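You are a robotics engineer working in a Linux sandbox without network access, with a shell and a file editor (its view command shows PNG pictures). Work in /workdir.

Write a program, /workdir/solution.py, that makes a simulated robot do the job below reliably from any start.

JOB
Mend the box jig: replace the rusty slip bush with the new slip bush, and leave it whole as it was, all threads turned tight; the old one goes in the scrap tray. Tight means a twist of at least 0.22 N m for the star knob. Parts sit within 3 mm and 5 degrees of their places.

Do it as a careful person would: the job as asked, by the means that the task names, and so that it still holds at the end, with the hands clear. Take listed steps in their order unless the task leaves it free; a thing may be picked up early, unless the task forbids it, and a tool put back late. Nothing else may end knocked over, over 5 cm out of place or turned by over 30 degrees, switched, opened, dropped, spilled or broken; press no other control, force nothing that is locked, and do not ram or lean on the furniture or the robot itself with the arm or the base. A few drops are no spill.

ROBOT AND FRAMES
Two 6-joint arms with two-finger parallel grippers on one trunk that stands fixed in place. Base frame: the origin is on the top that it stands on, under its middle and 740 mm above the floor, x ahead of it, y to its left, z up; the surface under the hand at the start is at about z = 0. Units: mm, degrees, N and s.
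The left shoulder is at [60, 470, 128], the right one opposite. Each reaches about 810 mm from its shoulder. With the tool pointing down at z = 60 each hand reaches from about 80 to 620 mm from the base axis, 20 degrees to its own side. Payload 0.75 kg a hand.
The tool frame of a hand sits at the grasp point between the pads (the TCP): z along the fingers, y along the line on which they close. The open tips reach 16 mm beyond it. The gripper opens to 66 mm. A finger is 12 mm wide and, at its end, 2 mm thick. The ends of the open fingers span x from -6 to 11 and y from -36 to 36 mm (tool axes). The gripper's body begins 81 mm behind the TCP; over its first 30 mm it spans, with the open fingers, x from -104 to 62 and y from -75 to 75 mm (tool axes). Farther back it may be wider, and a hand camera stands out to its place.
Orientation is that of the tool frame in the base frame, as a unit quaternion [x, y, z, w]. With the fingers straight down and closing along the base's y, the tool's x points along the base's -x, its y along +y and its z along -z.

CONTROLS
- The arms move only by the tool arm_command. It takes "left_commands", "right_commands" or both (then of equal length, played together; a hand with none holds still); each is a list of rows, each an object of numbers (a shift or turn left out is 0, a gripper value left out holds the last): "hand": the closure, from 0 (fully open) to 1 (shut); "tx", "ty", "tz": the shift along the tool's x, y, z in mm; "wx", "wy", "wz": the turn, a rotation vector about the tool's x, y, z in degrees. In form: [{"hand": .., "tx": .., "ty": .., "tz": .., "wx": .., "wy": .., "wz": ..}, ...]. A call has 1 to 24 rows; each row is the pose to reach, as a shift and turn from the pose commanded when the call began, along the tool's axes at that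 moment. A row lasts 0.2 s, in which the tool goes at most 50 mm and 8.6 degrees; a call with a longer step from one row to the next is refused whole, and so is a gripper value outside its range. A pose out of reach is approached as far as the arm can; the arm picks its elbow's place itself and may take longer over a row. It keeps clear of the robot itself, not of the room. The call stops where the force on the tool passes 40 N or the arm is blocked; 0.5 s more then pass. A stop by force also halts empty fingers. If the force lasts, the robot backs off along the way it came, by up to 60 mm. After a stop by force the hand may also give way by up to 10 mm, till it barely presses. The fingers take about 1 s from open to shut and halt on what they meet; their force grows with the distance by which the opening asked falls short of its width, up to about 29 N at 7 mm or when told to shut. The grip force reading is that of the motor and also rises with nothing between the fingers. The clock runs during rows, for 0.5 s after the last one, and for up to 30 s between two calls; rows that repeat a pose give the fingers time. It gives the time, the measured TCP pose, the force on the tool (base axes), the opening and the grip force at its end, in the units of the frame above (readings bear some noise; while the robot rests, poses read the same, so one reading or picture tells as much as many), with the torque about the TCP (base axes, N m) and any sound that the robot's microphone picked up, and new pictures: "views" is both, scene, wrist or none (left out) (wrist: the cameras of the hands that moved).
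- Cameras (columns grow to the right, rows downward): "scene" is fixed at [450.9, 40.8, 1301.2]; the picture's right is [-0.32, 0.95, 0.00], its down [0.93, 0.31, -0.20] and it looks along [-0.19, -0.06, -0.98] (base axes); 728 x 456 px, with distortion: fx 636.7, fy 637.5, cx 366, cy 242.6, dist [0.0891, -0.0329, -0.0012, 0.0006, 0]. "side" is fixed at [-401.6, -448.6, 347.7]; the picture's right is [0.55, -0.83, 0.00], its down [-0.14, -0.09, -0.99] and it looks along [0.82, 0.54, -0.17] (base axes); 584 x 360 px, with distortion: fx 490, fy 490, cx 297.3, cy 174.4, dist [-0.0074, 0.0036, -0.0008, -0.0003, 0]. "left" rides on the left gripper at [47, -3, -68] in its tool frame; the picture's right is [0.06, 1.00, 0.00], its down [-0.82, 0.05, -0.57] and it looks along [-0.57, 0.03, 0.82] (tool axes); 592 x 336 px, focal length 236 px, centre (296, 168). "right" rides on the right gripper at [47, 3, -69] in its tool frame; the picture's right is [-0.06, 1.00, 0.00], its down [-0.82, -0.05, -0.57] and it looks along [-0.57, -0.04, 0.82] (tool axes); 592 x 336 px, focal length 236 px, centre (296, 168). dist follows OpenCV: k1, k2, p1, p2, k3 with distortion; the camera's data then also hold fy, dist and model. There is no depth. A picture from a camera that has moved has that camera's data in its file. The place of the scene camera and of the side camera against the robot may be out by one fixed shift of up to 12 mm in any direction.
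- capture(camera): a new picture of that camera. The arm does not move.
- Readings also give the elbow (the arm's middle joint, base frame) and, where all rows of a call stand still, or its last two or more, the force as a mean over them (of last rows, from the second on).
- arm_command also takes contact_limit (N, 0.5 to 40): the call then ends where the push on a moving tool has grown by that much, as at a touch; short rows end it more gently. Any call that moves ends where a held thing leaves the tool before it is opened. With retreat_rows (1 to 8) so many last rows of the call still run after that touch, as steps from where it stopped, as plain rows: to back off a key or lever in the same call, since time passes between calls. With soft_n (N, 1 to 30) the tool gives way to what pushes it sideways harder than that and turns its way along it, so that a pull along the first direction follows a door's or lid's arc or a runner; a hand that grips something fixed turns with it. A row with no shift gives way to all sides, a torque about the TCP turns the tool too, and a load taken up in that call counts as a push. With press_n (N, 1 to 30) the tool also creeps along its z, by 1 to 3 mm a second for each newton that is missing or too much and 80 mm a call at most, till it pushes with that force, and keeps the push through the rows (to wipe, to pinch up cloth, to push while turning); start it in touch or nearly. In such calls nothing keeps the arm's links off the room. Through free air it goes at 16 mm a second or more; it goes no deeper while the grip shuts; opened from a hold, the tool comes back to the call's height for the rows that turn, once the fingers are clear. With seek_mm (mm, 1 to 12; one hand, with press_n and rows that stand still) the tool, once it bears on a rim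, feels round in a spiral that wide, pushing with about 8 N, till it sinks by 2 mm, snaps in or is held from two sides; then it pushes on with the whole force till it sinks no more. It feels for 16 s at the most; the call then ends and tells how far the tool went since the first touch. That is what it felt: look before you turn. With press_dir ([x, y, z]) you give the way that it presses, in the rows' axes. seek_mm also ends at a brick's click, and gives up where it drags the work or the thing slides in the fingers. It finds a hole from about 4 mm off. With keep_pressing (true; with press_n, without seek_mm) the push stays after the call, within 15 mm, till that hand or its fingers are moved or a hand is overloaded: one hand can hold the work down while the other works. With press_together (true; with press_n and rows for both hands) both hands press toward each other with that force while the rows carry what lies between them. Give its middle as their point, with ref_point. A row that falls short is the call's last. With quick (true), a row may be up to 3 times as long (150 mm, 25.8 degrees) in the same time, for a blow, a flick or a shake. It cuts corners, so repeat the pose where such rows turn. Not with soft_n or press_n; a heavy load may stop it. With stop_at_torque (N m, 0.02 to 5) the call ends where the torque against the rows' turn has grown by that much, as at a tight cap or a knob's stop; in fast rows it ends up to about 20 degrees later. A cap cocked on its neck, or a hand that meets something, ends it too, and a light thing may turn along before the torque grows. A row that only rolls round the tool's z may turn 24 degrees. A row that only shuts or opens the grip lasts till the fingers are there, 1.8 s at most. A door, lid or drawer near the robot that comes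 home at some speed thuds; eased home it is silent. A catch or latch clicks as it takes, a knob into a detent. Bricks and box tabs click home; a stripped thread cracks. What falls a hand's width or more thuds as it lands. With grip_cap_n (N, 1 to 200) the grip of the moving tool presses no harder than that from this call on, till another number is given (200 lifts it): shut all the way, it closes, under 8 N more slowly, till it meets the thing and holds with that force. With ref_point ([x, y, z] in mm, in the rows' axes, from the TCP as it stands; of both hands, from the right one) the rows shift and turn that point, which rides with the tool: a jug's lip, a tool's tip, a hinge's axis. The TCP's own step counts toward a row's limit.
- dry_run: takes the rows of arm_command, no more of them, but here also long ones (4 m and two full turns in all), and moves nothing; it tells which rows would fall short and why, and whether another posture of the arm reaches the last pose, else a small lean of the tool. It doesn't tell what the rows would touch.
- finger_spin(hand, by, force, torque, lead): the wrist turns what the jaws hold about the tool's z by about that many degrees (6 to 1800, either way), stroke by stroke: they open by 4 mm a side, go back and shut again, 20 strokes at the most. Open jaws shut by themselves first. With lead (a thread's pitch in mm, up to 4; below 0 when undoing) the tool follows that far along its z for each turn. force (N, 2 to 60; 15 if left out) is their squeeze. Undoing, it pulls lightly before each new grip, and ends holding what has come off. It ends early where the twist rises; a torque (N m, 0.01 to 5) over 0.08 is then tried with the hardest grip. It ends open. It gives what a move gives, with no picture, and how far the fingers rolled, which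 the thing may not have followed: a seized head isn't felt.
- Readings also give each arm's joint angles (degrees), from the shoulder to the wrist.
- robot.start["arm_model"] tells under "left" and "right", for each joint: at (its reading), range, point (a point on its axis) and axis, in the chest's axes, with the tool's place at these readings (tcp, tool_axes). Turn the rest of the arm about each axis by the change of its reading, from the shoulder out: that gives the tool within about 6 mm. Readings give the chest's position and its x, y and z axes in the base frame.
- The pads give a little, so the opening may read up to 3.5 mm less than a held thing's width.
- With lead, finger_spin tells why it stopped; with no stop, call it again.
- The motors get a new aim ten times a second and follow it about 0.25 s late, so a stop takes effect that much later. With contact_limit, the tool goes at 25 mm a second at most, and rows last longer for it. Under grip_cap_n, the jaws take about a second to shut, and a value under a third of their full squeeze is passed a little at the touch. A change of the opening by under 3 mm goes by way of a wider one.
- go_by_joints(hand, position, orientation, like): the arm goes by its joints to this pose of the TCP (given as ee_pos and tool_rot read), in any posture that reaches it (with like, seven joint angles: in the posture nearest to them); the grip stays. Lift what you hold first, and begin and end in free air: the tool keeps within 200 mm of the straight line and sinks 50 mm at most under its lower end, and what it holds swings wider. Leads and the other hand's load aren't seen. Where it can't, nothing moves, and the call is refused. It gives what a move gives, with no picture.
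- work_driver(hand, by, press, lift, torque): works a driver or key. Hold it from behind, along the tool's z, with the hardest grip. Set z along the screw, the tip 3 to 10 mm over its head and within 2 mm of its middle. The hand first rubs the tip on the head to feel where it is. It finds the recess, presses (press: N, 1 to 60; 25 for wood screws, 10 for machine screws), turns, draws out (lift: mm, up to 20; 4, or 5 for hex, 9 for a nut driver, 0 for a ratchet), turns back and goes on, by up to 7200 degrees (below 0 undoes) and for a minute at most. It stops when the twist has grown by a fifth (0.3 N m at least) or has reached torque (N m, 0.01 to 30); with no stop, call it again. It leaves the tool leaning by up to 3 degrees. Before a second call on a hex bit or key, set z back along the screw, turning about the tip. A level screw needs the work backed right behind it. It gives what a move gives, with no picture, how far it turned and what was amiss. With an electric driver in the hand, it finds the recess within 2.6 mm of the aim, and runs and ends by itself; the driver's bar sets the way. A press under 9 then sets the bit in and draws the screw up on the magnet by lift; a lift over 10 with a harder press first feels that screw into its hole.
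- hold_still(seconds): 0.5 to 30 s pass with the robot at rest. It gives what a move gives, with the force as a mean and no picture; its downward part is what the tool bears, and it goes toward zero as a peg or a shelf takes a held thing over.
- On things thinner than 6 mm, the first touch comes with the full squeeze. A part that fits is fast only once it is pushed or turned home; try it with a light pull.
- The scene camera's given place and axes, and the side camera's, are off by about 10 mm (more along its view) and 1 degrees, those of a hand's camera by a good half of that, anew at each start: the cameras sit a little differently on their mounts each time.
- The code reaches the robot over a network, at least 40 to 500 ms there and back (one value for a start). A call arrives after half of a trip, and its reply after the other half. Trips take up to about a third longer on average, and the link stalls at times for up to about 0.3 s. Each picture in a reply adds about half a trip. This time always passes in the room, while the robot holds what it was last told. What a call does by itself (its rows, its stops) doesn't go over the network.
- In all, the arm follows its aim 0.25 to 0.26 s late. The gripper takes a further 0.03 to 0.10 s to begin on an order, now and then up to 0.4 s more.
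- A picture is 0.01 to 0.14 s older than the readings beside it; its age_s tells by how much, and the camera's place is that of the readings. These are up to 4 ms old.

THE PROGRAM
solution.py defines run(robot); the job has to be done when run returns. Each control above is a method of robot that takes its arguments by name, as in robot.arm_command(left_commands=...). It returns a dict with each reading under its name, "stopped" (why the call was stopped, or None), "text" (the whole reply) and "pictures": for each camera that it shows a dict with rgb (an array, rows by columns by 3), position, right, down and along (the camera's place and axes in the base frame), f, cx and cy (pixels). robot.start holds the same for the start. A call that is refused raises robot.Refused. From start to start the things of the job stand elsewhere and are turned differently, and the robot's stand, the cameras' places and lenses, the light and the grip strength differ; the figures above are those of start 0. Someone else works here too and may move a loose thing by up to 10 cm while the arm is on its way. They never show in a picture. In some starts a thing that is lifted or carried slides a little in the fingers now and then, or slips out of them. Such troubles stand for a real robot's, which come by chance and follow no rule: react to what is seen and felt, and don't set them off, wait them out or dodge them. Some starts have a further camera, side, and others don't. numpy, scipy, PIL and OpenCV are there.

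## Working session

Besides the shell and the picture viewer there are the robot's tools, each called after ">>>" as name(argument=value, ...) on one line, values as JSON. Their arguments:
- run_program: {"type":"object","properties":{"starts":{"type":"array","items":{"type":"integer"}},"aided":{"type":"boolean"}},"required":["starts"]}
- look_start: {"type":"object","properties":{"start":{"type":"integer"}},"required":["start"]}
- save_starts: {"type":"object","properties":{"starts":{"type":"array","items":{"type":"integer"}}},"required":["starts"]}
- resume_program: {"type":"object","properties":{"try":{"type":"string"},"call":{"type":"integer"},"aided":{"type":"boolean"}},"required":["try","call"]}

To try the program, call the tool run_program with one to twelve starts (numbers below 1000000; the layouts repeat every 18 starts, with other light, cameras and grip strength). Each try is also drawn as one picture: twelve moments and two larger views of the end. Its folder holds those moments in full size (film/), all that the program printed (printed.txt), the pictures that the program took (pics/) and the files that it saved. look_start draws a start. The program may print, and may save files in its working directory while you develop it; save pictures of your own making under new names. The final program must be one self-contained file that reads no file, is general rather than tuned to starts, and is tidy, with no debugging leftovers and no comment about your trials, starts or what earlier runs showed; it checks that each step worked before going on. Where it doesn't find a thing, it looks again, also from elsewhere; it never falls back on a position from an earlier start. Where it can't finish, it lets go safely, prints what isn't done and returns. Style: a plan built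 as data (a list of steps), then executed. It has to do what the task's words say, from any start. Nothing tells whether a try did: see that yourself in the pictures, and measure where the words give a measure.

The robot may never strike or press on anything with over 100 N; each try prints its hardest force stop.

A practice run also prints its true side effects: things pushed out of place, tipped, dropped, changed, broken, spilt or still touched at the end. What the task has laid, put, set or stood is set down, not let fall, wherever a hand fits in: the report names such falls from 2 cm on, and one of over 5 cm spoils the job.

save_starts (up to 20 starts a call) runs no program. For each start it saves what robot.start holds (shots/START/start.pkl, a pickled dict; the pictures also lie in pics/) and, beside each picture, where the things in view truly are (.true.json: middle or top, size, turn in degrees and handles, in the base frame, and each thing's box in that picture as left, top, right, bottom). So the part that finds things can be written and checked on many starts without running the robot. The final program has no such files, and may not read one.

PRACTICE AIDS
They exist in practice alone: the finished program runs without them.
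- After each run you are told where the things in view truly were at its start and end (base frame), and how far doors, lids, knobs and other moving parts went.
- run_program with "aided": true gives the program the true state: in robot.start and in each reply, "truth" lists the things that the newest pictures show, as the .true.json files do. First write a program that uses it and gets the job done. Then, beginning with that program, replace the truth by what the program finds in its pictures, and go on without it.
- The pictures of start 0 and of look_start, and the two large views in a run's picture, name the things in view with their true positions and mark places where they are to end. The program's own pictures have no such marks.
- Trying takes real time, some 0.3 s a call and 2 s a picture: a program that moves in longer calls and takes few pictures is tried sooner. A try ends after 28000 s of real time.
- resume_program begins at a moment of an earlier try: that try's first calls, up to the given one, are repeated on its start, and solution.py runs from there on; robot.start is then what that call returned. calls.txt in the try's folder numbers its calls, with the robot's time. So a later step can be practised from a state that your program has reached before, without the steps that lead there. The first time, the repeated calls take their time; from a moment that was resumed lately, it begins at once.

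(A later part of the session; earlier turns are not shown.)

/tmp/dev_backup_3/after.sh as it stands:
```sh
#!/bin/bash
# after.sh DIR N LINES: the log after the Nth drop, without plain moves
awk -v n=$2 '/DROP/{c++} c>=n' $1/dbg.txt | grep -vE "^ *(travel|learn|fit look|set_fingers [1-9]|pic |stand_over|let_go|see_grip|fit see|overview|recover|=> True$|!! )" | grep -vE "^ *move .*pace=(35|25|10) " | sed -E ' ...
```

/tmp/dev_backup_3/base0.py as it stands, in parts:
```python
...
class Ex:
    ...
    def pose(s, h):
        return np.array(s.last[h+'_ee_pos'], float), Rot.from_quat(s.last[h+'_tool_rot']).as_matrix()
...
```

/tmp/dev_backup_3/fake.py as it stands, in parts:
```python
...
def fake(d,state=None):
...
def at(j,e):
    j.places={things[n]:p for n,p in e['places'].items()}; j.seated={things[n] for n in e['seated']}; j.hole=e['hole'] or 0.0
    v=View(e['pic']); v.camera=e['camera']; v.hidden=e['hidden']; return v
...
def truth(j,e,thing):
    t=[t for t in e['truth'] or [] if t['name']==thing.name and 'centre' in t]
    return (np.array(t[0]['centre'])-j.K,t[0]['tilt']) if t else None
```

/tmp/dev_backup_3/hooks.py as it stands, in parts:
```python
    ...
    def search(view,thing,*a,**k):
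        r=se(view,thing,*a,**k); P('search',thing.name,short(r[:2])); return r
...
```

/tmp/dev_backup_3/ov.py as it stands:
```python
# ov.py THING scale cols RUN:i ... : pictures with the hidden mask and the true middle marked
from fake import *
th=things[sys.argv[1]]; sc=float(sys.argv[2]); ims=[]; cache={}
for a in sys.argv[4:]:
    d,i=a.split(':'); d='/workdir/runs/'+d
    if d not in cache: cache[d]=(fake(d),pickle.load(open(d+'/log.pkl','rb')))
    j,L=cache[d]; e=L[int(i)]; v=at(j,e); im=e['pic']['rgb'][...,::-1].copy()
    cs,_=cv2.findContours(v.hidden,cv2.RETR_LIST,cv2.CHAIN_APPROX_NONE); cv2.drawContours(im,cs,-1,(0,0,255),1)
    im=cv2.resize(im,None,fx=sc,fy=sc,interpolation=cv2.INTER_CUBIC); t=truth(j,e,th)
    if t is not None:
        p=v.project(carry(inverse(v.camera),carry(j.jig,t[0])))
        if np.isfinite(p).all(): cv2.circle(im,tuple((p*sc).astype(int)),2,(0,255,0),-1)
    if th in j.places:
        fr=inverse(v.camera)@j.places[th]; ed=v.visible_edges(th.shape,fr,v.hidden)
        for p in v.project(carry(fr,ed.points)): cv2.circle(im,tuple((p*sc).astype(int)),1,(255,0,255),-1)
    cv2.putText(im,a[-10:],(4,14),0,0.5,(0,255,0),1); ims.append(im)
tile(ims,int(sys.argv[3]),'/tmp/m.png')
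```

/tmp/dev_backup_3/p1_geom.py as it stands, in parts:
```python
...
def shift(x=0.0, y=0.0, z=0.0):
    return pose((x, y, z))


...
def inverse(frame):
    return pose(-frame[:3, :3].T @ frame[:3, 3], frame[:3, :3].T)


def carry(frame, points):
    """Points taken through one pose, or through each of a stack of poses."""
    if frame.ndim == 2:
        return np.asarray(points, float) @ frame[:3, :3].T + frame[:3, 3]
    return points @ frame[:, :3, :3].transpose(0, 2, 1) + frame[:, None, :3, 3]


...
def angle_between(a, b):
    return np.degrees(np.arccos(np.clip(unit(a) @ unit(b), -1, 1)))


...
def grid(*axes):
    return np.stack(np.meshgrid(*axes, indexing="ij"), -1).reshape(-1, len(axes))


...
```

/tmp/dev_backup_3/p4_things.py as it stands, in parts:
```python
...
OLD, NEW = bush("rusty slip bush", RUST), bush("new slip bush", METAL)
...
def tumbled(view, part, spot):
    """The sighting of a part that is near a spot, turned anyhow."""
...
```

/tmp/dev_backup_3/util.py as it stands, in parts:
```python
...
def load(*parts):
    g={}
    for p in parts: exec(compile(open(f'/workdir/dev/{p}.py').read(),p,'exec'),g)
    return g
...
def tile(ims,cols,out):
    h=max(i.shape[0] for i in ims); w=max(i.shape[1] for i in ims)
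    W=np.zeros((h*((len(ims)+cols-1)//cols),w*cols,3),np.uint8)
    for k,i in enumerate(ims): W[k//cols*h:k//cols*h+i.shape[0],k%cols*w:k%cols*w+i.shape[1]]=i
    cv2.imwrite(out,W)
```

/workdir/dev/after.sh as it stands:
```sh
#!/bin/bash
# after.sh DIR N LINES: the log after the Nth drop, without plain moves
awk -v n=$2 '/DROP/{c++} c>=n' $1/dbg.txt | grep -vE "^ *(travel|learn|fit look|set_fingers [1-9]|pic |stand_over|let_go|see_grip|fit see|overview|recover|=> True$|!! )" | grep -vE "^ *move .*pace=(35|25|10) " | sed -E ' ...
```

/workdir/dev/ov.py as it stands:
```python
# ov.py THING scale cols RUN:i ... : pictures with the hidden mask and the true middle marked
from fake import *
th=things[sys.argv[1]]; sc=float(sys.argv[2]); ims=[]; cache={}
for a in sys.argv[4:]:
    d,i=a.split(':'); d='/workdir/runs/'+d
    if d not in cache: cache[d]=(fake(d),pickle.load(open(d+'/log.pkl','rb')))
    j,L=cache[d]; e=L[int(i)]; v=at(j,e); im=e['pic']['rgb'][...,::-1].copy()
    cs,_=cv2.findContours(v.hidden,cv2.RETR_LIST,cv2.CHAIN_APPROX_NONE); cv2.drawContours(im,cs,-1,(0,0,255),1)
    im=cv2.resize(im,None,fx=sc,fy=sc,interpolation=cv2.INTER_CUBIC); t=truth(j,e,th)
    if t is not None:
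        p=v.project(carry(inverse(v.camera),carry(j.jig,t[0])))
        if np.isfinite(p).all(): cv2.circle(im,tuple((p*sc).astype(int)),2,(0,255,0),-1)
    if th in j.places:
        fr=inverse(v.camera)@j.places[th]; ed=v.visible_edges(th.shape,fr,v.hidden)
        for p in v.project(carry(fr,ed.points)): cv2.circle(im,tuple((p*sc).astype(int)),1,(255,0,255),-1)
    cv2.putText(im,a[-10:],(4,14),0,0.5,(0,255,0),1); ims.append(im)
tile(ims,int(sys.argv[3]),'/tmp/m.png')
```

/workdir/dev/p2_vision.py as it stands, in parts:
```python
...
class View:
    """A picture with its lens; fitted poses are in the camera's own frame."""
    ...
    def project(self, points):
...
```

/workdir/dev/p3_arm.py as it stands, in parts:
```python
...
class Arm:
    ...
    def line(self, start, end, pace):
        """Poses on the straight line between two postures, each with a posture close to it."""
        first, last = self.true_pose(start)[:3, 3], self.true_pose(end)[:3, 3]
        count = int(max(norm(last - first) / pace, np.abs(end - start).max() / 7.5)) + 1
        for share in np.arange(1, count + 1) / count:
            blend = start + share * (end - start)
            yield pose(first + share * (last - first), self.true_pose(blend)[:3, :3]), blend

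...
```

View /tmp/m.png

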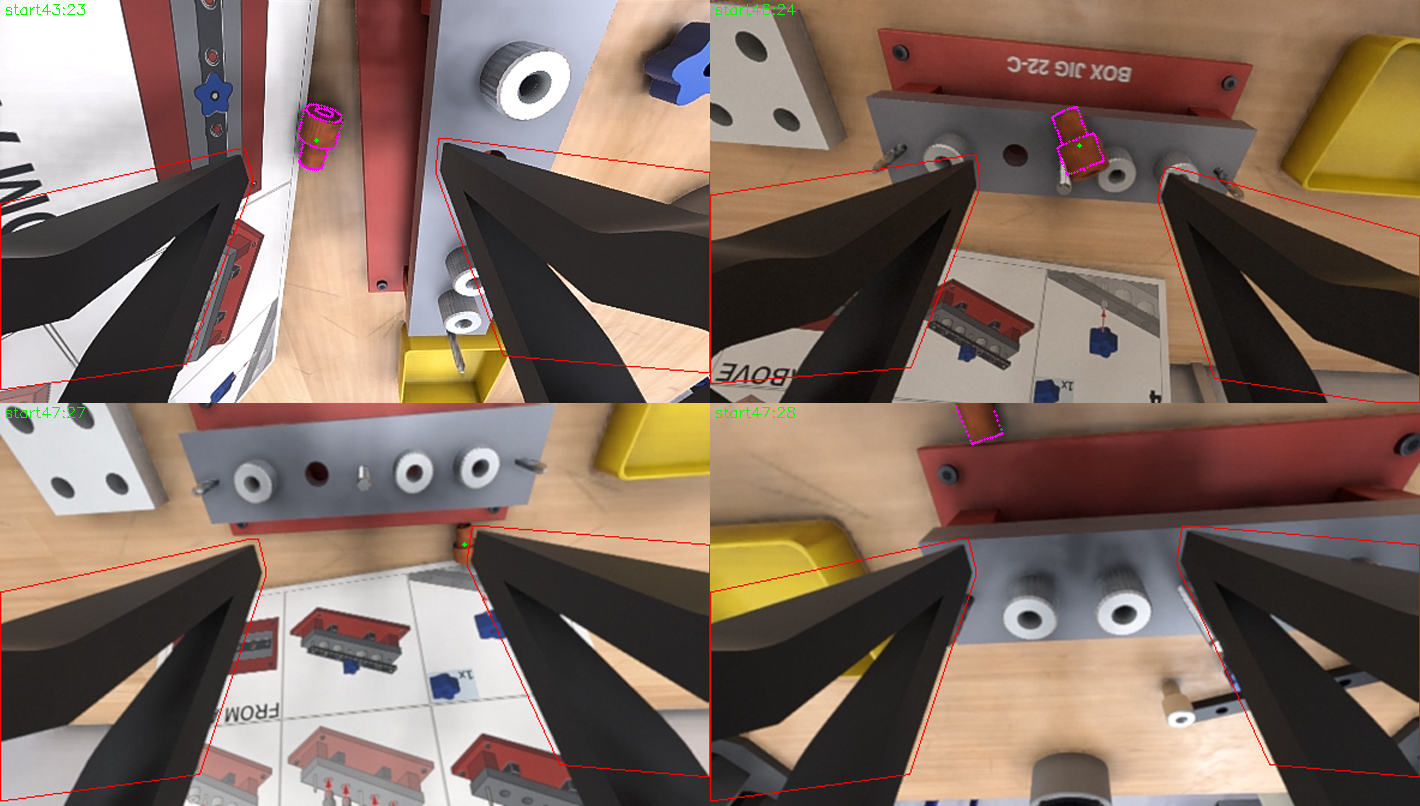

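```bash
cd /workdir; for s in 38 44; do echo "== $s"; awk '/DROP \(7/{c=1} c' runs/024_start$s/dbg.txt | grep -E "choose|search|track|=> (True|False) |PRINT|pic " | sed -E 's/^ *//; s/ +/ /g; s/\[ /[/g' | cut -c1-200 | head -7; done; dev/after.sh runs/024_start45 1 60
```

```text
== 38
PRINT Trying to fit the new bush: the new slip bush has slipped out of the fingers.
pic 42 #199
search new slip bush ((0.16,[86.5 -37.4 12.1 -161.7 90. ]),(0.15,[151.2 -136.1 12.4 7.9 90.1]))
search new slip bush ((0.29,[-91.4 -603.3 12. 79.6 90. ]),(0.29,v[63. 63.4 46. -0.1 0. ]))
pic 43 #204
search new slip bush ((0.24,[-83.8 -269.9 12.3 -0. 89.8]),(0.22,v[74.1 62.1 35.7 -2.1 0.1]))
pic 44 #207
== 44
PRINT Trying to fit the new bush: the new slip bush has slipped out of the fingers.
pic 38 #172
=> False [0. -32. 44. 0. 0.] TRUE ([0.0, -25.0, 72.0], -25.0, 48)
pic 39 #175
search new slip bush ((0.31,[108.1 204.9 12. 68.6 90. ]),(0.29,v[-2.2 -8.6 98. 6. 0.1]))
pic 40 #179
track new slip bush (0.12,[117.1 214.1 11.9 64.9 89.9])
DROP (3, 'star knob') at [-84.6 -129.9 79.5 131.6 1.3]
SLIDE? star knob [-2.73 -1.88 9.67] -> [-3.13 -28.33 85.22] tilt 1 -> 90
TEXT heard: thud
LANDED ([-109.0, -117.0, 17.0], 47.0, 90) opening 0.0
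PRINT Trying to set the star knob aside: the star knob has slipped out of the fingers.
STATE 3 after call 78 real 192 cpu 12 clock 174.5
set_aside star knob 
fetch star knob _ 
find star knob 
fell_back star knob 
search star knob ((0.91,[-99.8 -125.4 16.4 47.4 90. ]))
sight star knob 0 
track star knob (0.75,[-100.8 -125.3 17.4 46.3 90.3])
=> True [-100.8 -125.3 17.4 46.3 90.3] TRUE ([-109.0, -117.0, 17.0], 47.0, 90)
choose star knob ([-115.9 -163.1 0. 0.4 0. ],[-116.2 -112.1 0. 0.4 0. ],[-115.4 -244.1 0. 0.4 0. ],[77.2 -332.8 0. 0.4 0. ]..) 48.00 => None
choose star knob ([-100.9 -163. 17.1 -179.7 90. ],[-130.9 -163.1 17.1 0.3 90. ],[-105.2 -173.6 17.1 135.3 90. ],[-126.5 -173.7 17.1 45.3 90. ]..) 48.00 => 33.3 right tool v[-111.4 -119. 24.9
pick star knob [-170. 1.6 12. -89.6 90. ] [-100.8 -125.3 17.4 46.3 90.3] False 
MOVED star knob [-109. -117. 17.] -> [-180. -155. 17.] tilt 90 call 88
sight star knob 
track star knob (0.00,[-101.1 -130.2 17.3 45.7 90.3])
search star knob ((0.77,[-172.5 -163. 17. 48. 89.7]))
=> True [-172.5 -163. 17. 48. 89.7] TRUE ([-180.0, -155.0, 17.0], 47.0, 90)
=> False
choose star knob ([-115.9 -163.1 0. 0.4 0. ],[-115.5 -232.1 0. 0.4 0. ],[-116.2 -115.1 0. 0.4 0. ],[77.2 -335.8 0. 0.4 0. ]..) 48.00 => 24.4 right tool v[-188.3 -148.3 22.7 137.2 44.7]
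pick star knob v[-167.4 -0.1 21.7 18.4 45. ] [-172.5 -163. 17. 48. 89.7] False 
sight star knob 
track star knob (0.78,[-171.4 -163. 15.6 48.3 89.7])
=> True [-171.4 -163. 15.6 48.3 89.7] TRUE ([-180.0, -155.0, 17.0], 47.0, 90)
move v[-187.3 -148.4 45.4 137.3 44.7] pace=12.00 => #95 r v[-188.3 -147.5 45.5 137.1 44.5] op 50.0 F[-1.0, -0.6, 1.4] Tz -0.04
sight star knob 
track star knob (0.86,[-172. -162.8 16.6 48.8 89.5])
=> True [-172. -162.8 16.6 48.8 89.5] TRUE ([-180.0, -155.0, 17.0], 47.0, 90)
move v[-188. -148.2 22.5 137.2 44.5] pace=12.00 => #97 r v[-188. -147.9 22.4 137. 44.6] op 50.0 F[-1.0, 0.8, 2.3] Tz 0.02
set_fingers 0 => #98 r v[-187.9 -148.5 21.6 137.1 44.5] op 34.8 F[-1.5, 3.9, 6.3] Tz -0.04
lift_out star knob v[-166.6 0.3 21.4 18.3 45. ] 
move v[-187.9 -148.5 45.6 137.1 44.5] pace=4 free=False contact_limit=30 => #99 r v[-187.8 -147.9 40.4 137.6 44.9] op 34.8 F[0.4, 0.5, -2.3] Tz -0.02
=> held [11.73 -0.02 19.06 7.18 44.55 17.14] at [-171.8 -162.7 35.2 47.9 89.9] TRUE ([-179.0, -155.0, 36.0], 47.0, 90)
set_down ([-115.9 -163.1 0. 0.4 0. ],[-115.5 -232.1 0. 0.4 0. ],[-116.2 -115.1 0. 0.4 0. ],[77.2 -335.8 0. 0.4 0. ]..) 
carry_over ([-115.9 -163.1 0. 0.4 0. ],[-115.5 -232.1 0. 0.4 0. ],[-116.2 -115.1 0. 0.4 0. ],[77.2 -335.8 0. 0.4 0. ]..) 35 
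SLOW route 2.8
TEXT right hand out of reach, approached as far as the arm can: row 17 (row 17: the arm would meet the robot's body; short by 13.0 mm and 5.0 degrees)
=> held [11.75 0.01 19.29 7.19 44.57 17.09] at [39.3 -377.6 23.8 113.2 42.1] TRUE ([39.0, -370.0, 34.0], 25.0, 42)
lower [123. -461.5 0. 72.4 0. ] 
TEXT right hand out of reach, approached as far as the arm can: row 4 (row 4: the arm would meet the robot's body; short by 6.0 mm and 2.0 degrees)
TEXT right hand out of reach, approached as far as the arm can: row 1 (row 1: the arm would meet the robot's body; short by 19.0 mm and 8.0 degrees)
TEXT right hand out of reach, approached as far as the arm can: row 2 (row 2: the arm would meet the robot's body; short by 4.0 mm and 2.0 degrees)
move v[123.1 -466.8 18.9 90.3 45. ] pace=2.50 free=False => #108 r v[63.2 -362. 39.2 114. 19. ] op 34.8 F[3.1, 0.9, -1.0] Tz 0.01
TEXT stopped in row 7 (right hand): the force on the tool passed its limit at 58 N (the readings are from after the stop); the commanded pose is now the measured one
move v[123.1 -466.8 14.9 90.3 45. ] pace=2.50 free=False => #109 r v[-6.8 -318.2 29.7 138.2 39.5] op 34.8 F[-1.8, 0.0, 12.6] Tz 0.17 STOP stopped in row 7 (right hand): the force on the tool
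PRINT Trying to set the star knob aside: something is in the way of the star knob.
move v[-6.8 -318.2 49.7 138.2 39.5] pace=5 free=False => #111 r v[-6.9 -318.5 46.4 138.2 40.3] op 34.8 F[-0.3, -0.2, -3.2] Tz 0.01
set_down ([89.3 -344.7 17.1 143.7 90. ],[65.1 -326.9 17.1 -36.3 90. ],[79.5 -350.6 17.1 98.7 90. ],[62.4 -338.1 17.1 8.7 90. ]..) 
carry_over ([89.3 -344.7 17.1 143.7 90. ],[65.1 -326.9 17.1 -36.3 90. ],[79.5 -350.6 17.1 98.7 90. ],[62.4 -338.1 17.1 8.7 90. ]..) 35 
PRINT Trying to set the star knob aside: the star knob sits too badly in the hand to be placed.
move v[-6.9 -318.5 66.4 138.2 40.3] pace=5 free=False => #112 r v[-7.1 -319. 62.2 138.2 40.8] op 34.8 F[-0.6, 0.4, -3.8] Tz -0.05
set_down ([89.3 -344.7 17.1 143.7 90. ],[65.1 -326.9 17.1 -36.3 90. ],[79.5 -350.6 17.1 98.7 90. ],[62.4 -338.1 17.1 8.7 90. ]..) 
carry_over ([89.3 -344.7 17.1 143.7 90. ],[65.1 -326.9 17.1 -36.3 90. ],[79.5 -350.6 17.1 98.7 90. ],[62.4 -338.1 17.1 8.7 90. ]..) 35 
PRINT Trying to set the star knob aside: the star knob sits too badly in the hand to be placed.
move v[-7.1 -319. 82.2 138.2 40.8] pace=5 free=False => #113 r v[-6.9 -319. 78.9 138.2 41.6] op 34.8 F[0.0, 0.3, -4.0] Tz -0.04
set_down ([89.3 -344.7 17.1 143.6 90. ],[65.1 -326.9 17.1 -36.4 90. ],[79.5 -350.6 17.1 98.6 90. ],[62.4 -338.1 17.1 8.6 90. ]..) 
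```

```bash
cd /workdir/dev; cat > t21.py <<'E'
from fake import *
from PIL import Image
ims=[]
def boxpts(lo,hi):
    c=grid(*zip(lo,hi)); return [(a,b) for i,a in enumerate(c) for b in c[i+1:] if (a!=b).sum()==1]
for s,cam in ((76,'scene'),(0,'side'),(60,'side'),(60,'scene')):
    st=pickle.load(open(f'/workdir/shots/{s}/start.pkl','rb')); v=View(st['pictures'][cam])
    for side in('left','right'):
        T=pose(st[side+'_ee_pos'],Rotation.from_quat(st[side+'_tool_rot']).as_matrix()); F=inverse(v.camera)@T
        c=v.project(carry(F,(0,0,-80))); r=int(170*v.focal[0]/F[2,3]); k=340/(2*r)
        M=np.array([[k,0,170-k*c[0]],[0,k,170-k*c[1]]]); im=cv2.warpAffine((255*(v.rgb[...,::-1]/255)**0.6).astype(np.uint8),M,(340,340),flags=cv2.INTER_CUBIC)
        for a,b in boxpts((-104,-75,-111),(62,75,-81))+[((0,0,0),(20,0,0))]:
            p=(v.project(carry(F,np.array([a,b])))-c)*k+170; cv2.line(im,tuple(p[0].astype(int)),tuple(p[1].astype(int)),(0,255,0),1)
        ims.append(im)
tile(ims,4,'/tmp/m.png')
E
python t21.py
```

```text
(no output)
```

View /tmp/m.png

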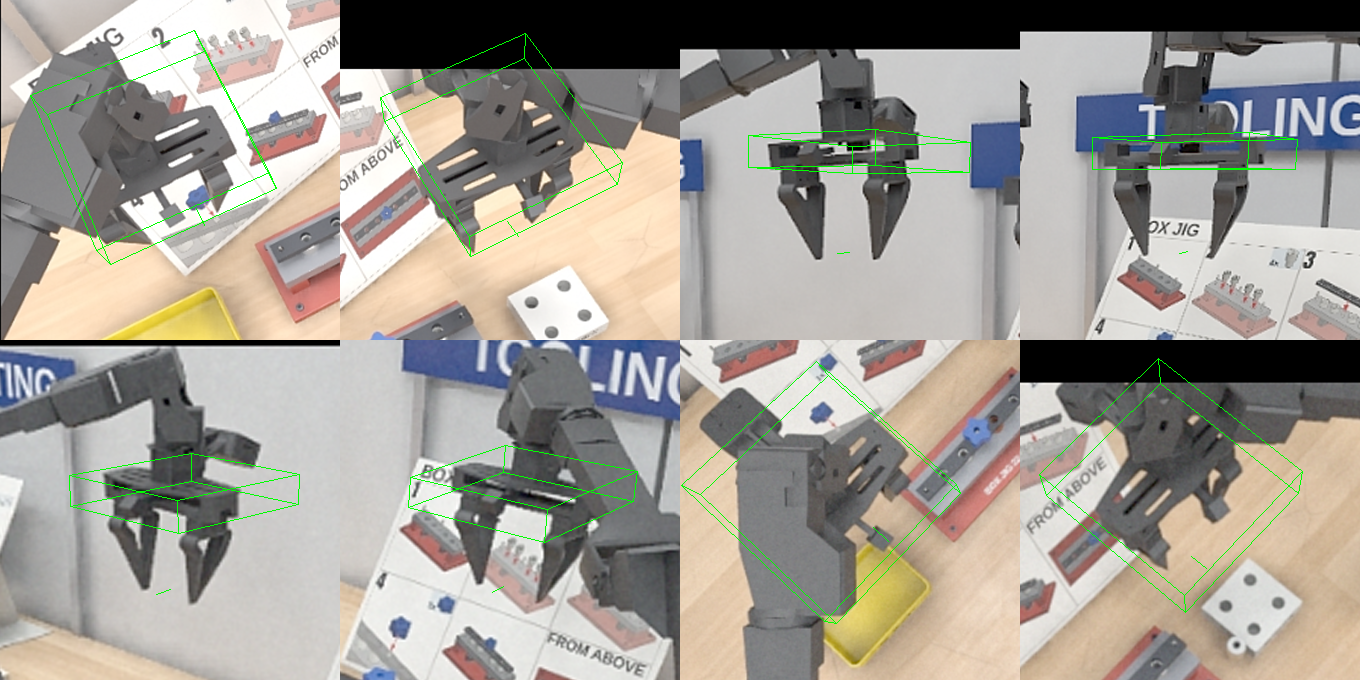

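```bash
cd /workdir/dev; grep -l "out of reach" ../runs/*/dbg.txt; grep -h "out of reach" ../runs/0[12][0-9]*/dbg.txt | sed -E 's/^ *//' | cut -c1-200 | sort | uniq -c | sort -rn | head; python ov.py "new slip bush" 1.2 2 024_start38:42 024_start38:43 024_start44:38 024_start44:39
```

```text
../runs/009_start10/dbg.txt
../runs/014_start14/dbg.txt
../runs/014_start6/dbg.txt
../runs/018_start36/dbg.txt
../runs/018_start45/dbg.txt
../runs/024_start45/dbg.txt
     16 TEXT left hand out of reach, approached as far as the arm can: row 1 (row 1: joint 6 at its end (1 is at the shoulder); short by 2.0 mm and 7.0 degrees)
      5 TEXT left hand out of reach, approached as far as the arm can: row 1 (row 1: joint 6 at its end (1 is at the shoulder); short by 1.0 mm and 22.0 degrees)
      2 TEXT left hand out of reach, approached as far as the arm can: row 1 (row 1: joint 6 at its end (1 is at the shoulder); short by 3.0 mm and 7.0 degrees)
      2 TEXT left hand out of reach, approached as far as the arm can: row 1 (row 1: joint 6 at its end (1 is at the shoulder); short by 1.0 mm and 8.0 degrees)
      1 TEXT right hand out of reach, approached as far as the arm can: row 9 (row 9: the arm would meet the robot's body; short by 5.0 mm and 0.0 degrees)
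      1 TEXT right hand out of reach, approached as far as the arm can: row 4 (row 4: the arm would meet the robot's body; short by 6.0 mm and 2.0 degrees)
      1 TEXT right hand out of reach, approached as far as the arm can: row 24 (row 24: the arm would meet the robot's body; short by 4.0 mm and 0.0 degrees)
      1 TEXT right hand out of reach, approached as far as the arm can: row 21 (row 21: the arm would meet the robot's body; short by 4.0 mm and 0.0 degrees)
      1 TEXT right hand out of reach, approached as far as the arm can: row 2 (row 2: the arm would meet the robot's body; short by 8.0 mm and 1.0 degrees)
      1 TEXT right hand out of reach, approached as far as the arm can: row 2 (row 2: the arm would meet the robot's body; short by 4.0 mm and 2.0 degrees)
```

View /tmp/m.png

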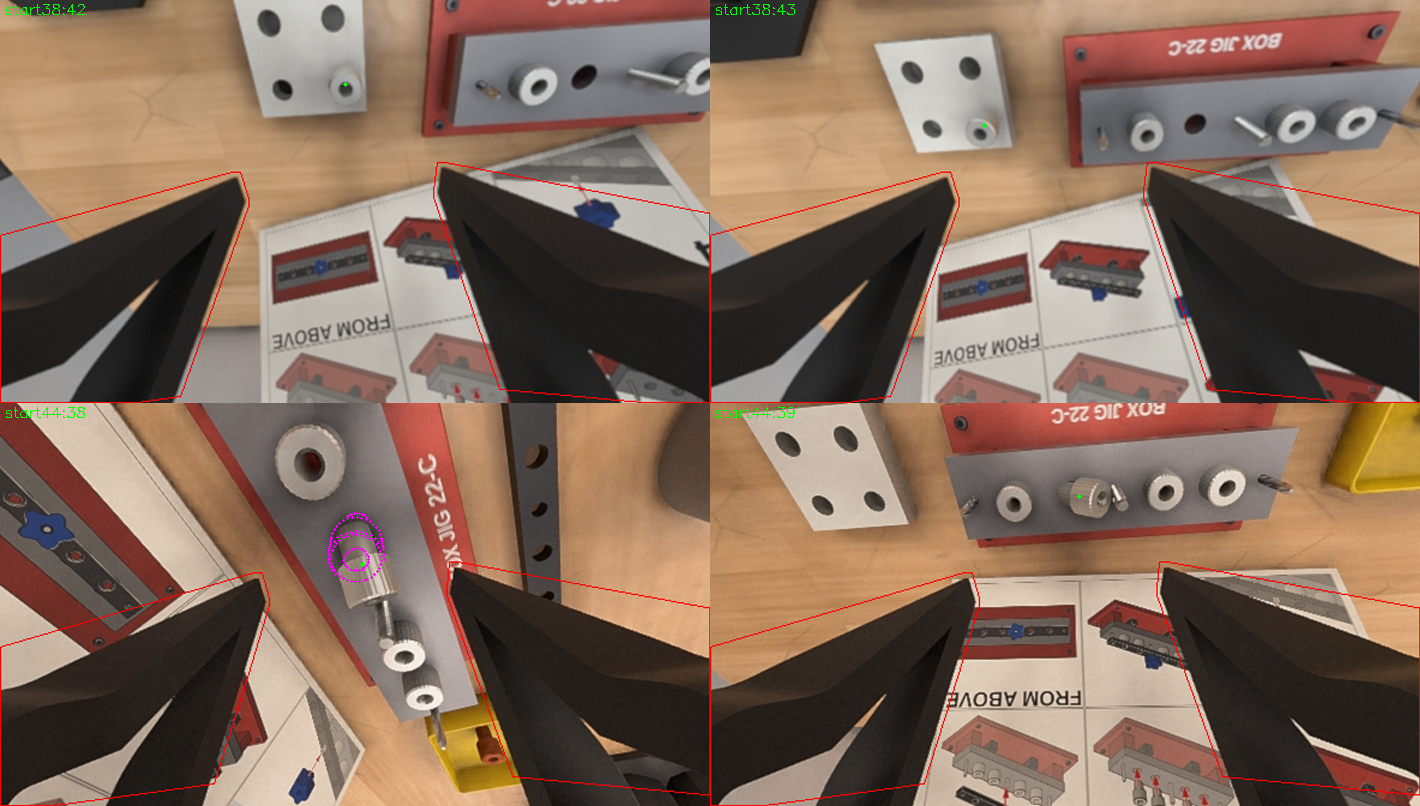

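```bash
cd /workdir/dev; cat > t22.py <<'E'
from fake import *
for d,idx,c,fl in (('024_start38',(42,43),(-2.7,-198),22),('024_start44',(38,39),(0,-33.5),62)):
    j=fake(d); L=pickle.load(open(f'/workdir/runs/{d}/log.pkl','rb'))
    for i in idx:
        e=L[i]; v=at(j,e); print(d,i,truth(j,e,NEW))
        for off in ((0,0),(10,10),(-12,5)):
            spot=j.jig@shift(c[0]+off[0],c[1]+off[1],fl); t=time.process_time()
            r=search(v,NEW,[spot]); t1=time.process_time(); u=tumbled(v,NEW,spot)
            f=lambda x:f'{x.merit:.2f} {carry(inverse(j.jig)@x.place,NEW.middle).round()} tilt {angle_between(x.place[:3,2],Z):.0f}'
            print('  ',off,f(r[0]),'|',f(u),f'{t1-t:.1f} {time.process_time()-t1:.1f}s')
E
python t22.py
```

```text
024_start38 42 (array([  -2., -199.,   42.]), 0)
   (0, 0) 0.56 [  -3. -199.   40.] tilt 0 | 0.55 [  -5. -196.   43.] tilt 11 0.7 0.4s
   (10, 10) 0.57 [  -3. -199.   40.] tilt 0 | 0.38 [   6. -196.   34.] tilt 152 0.5 0.4s
   (-12, 5) 0.57 [  -3. -199.   40.] tilt 0 | 0.54 [  -7. -195.   46.] tilt 15 0.5 0.4s
024_start38 43 (array([  -2., -199.,   42.]), 0)
   (0, 0) 0.34 [  10. -201.   34.] tilt 90 | 0.47 [   4. -205.   43.] tilt 153 0.6 0.4s
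   (10, 10) 0.34 [  -1. -200.   40.] tilt 0 | 0.41 [  11. -201.   35.] tilt 55 0.6 0.5s
   (-12, 5) 0.30 [  -1. -200.   40.] tilt 0 | 0.28 [  -1. -196.   30.] tilt 108 0.6 0.4s
024_start44 38 (array([  0., -25.,  72.]), 48)
   (0, 0) 0.37 [ 11. -21.  72.] tilt 90 | 0.44 [ -1. -29.  76.] tilt 56 0.6 0.5s
   (10, 10) 0.30 [ 11. -20.  71.] tilt 90 | 0.34 [ 11. -20.  71.] tilt 92 0.6 0.5s
   (-12, 5) 0.24 [ -0. -28.  70.] tilt 90 | 0.29 [  0. -16.  71.] tilt 151 0.5 0.5s
024_start44 39 (array([  0., -25.,  72.]), 48)
   (0, 0) 0.23 [ 11. -21.  75.] tilt 90 | 0.34 [ -1. -24.  78.] tilt 49 0.6 0.4s
   (10, 10) 0.31 [ -0. -12.  80.] tilt 180 | 0.43 [ -2. -22.  79.] tilt 28 0.5 0.4s
   (-12, 5) 0.23 [ -3. -24.  80.] tilt 180 | 0.47 [ -1. -25.  75.] tilt 51 0.5 0.4s
```

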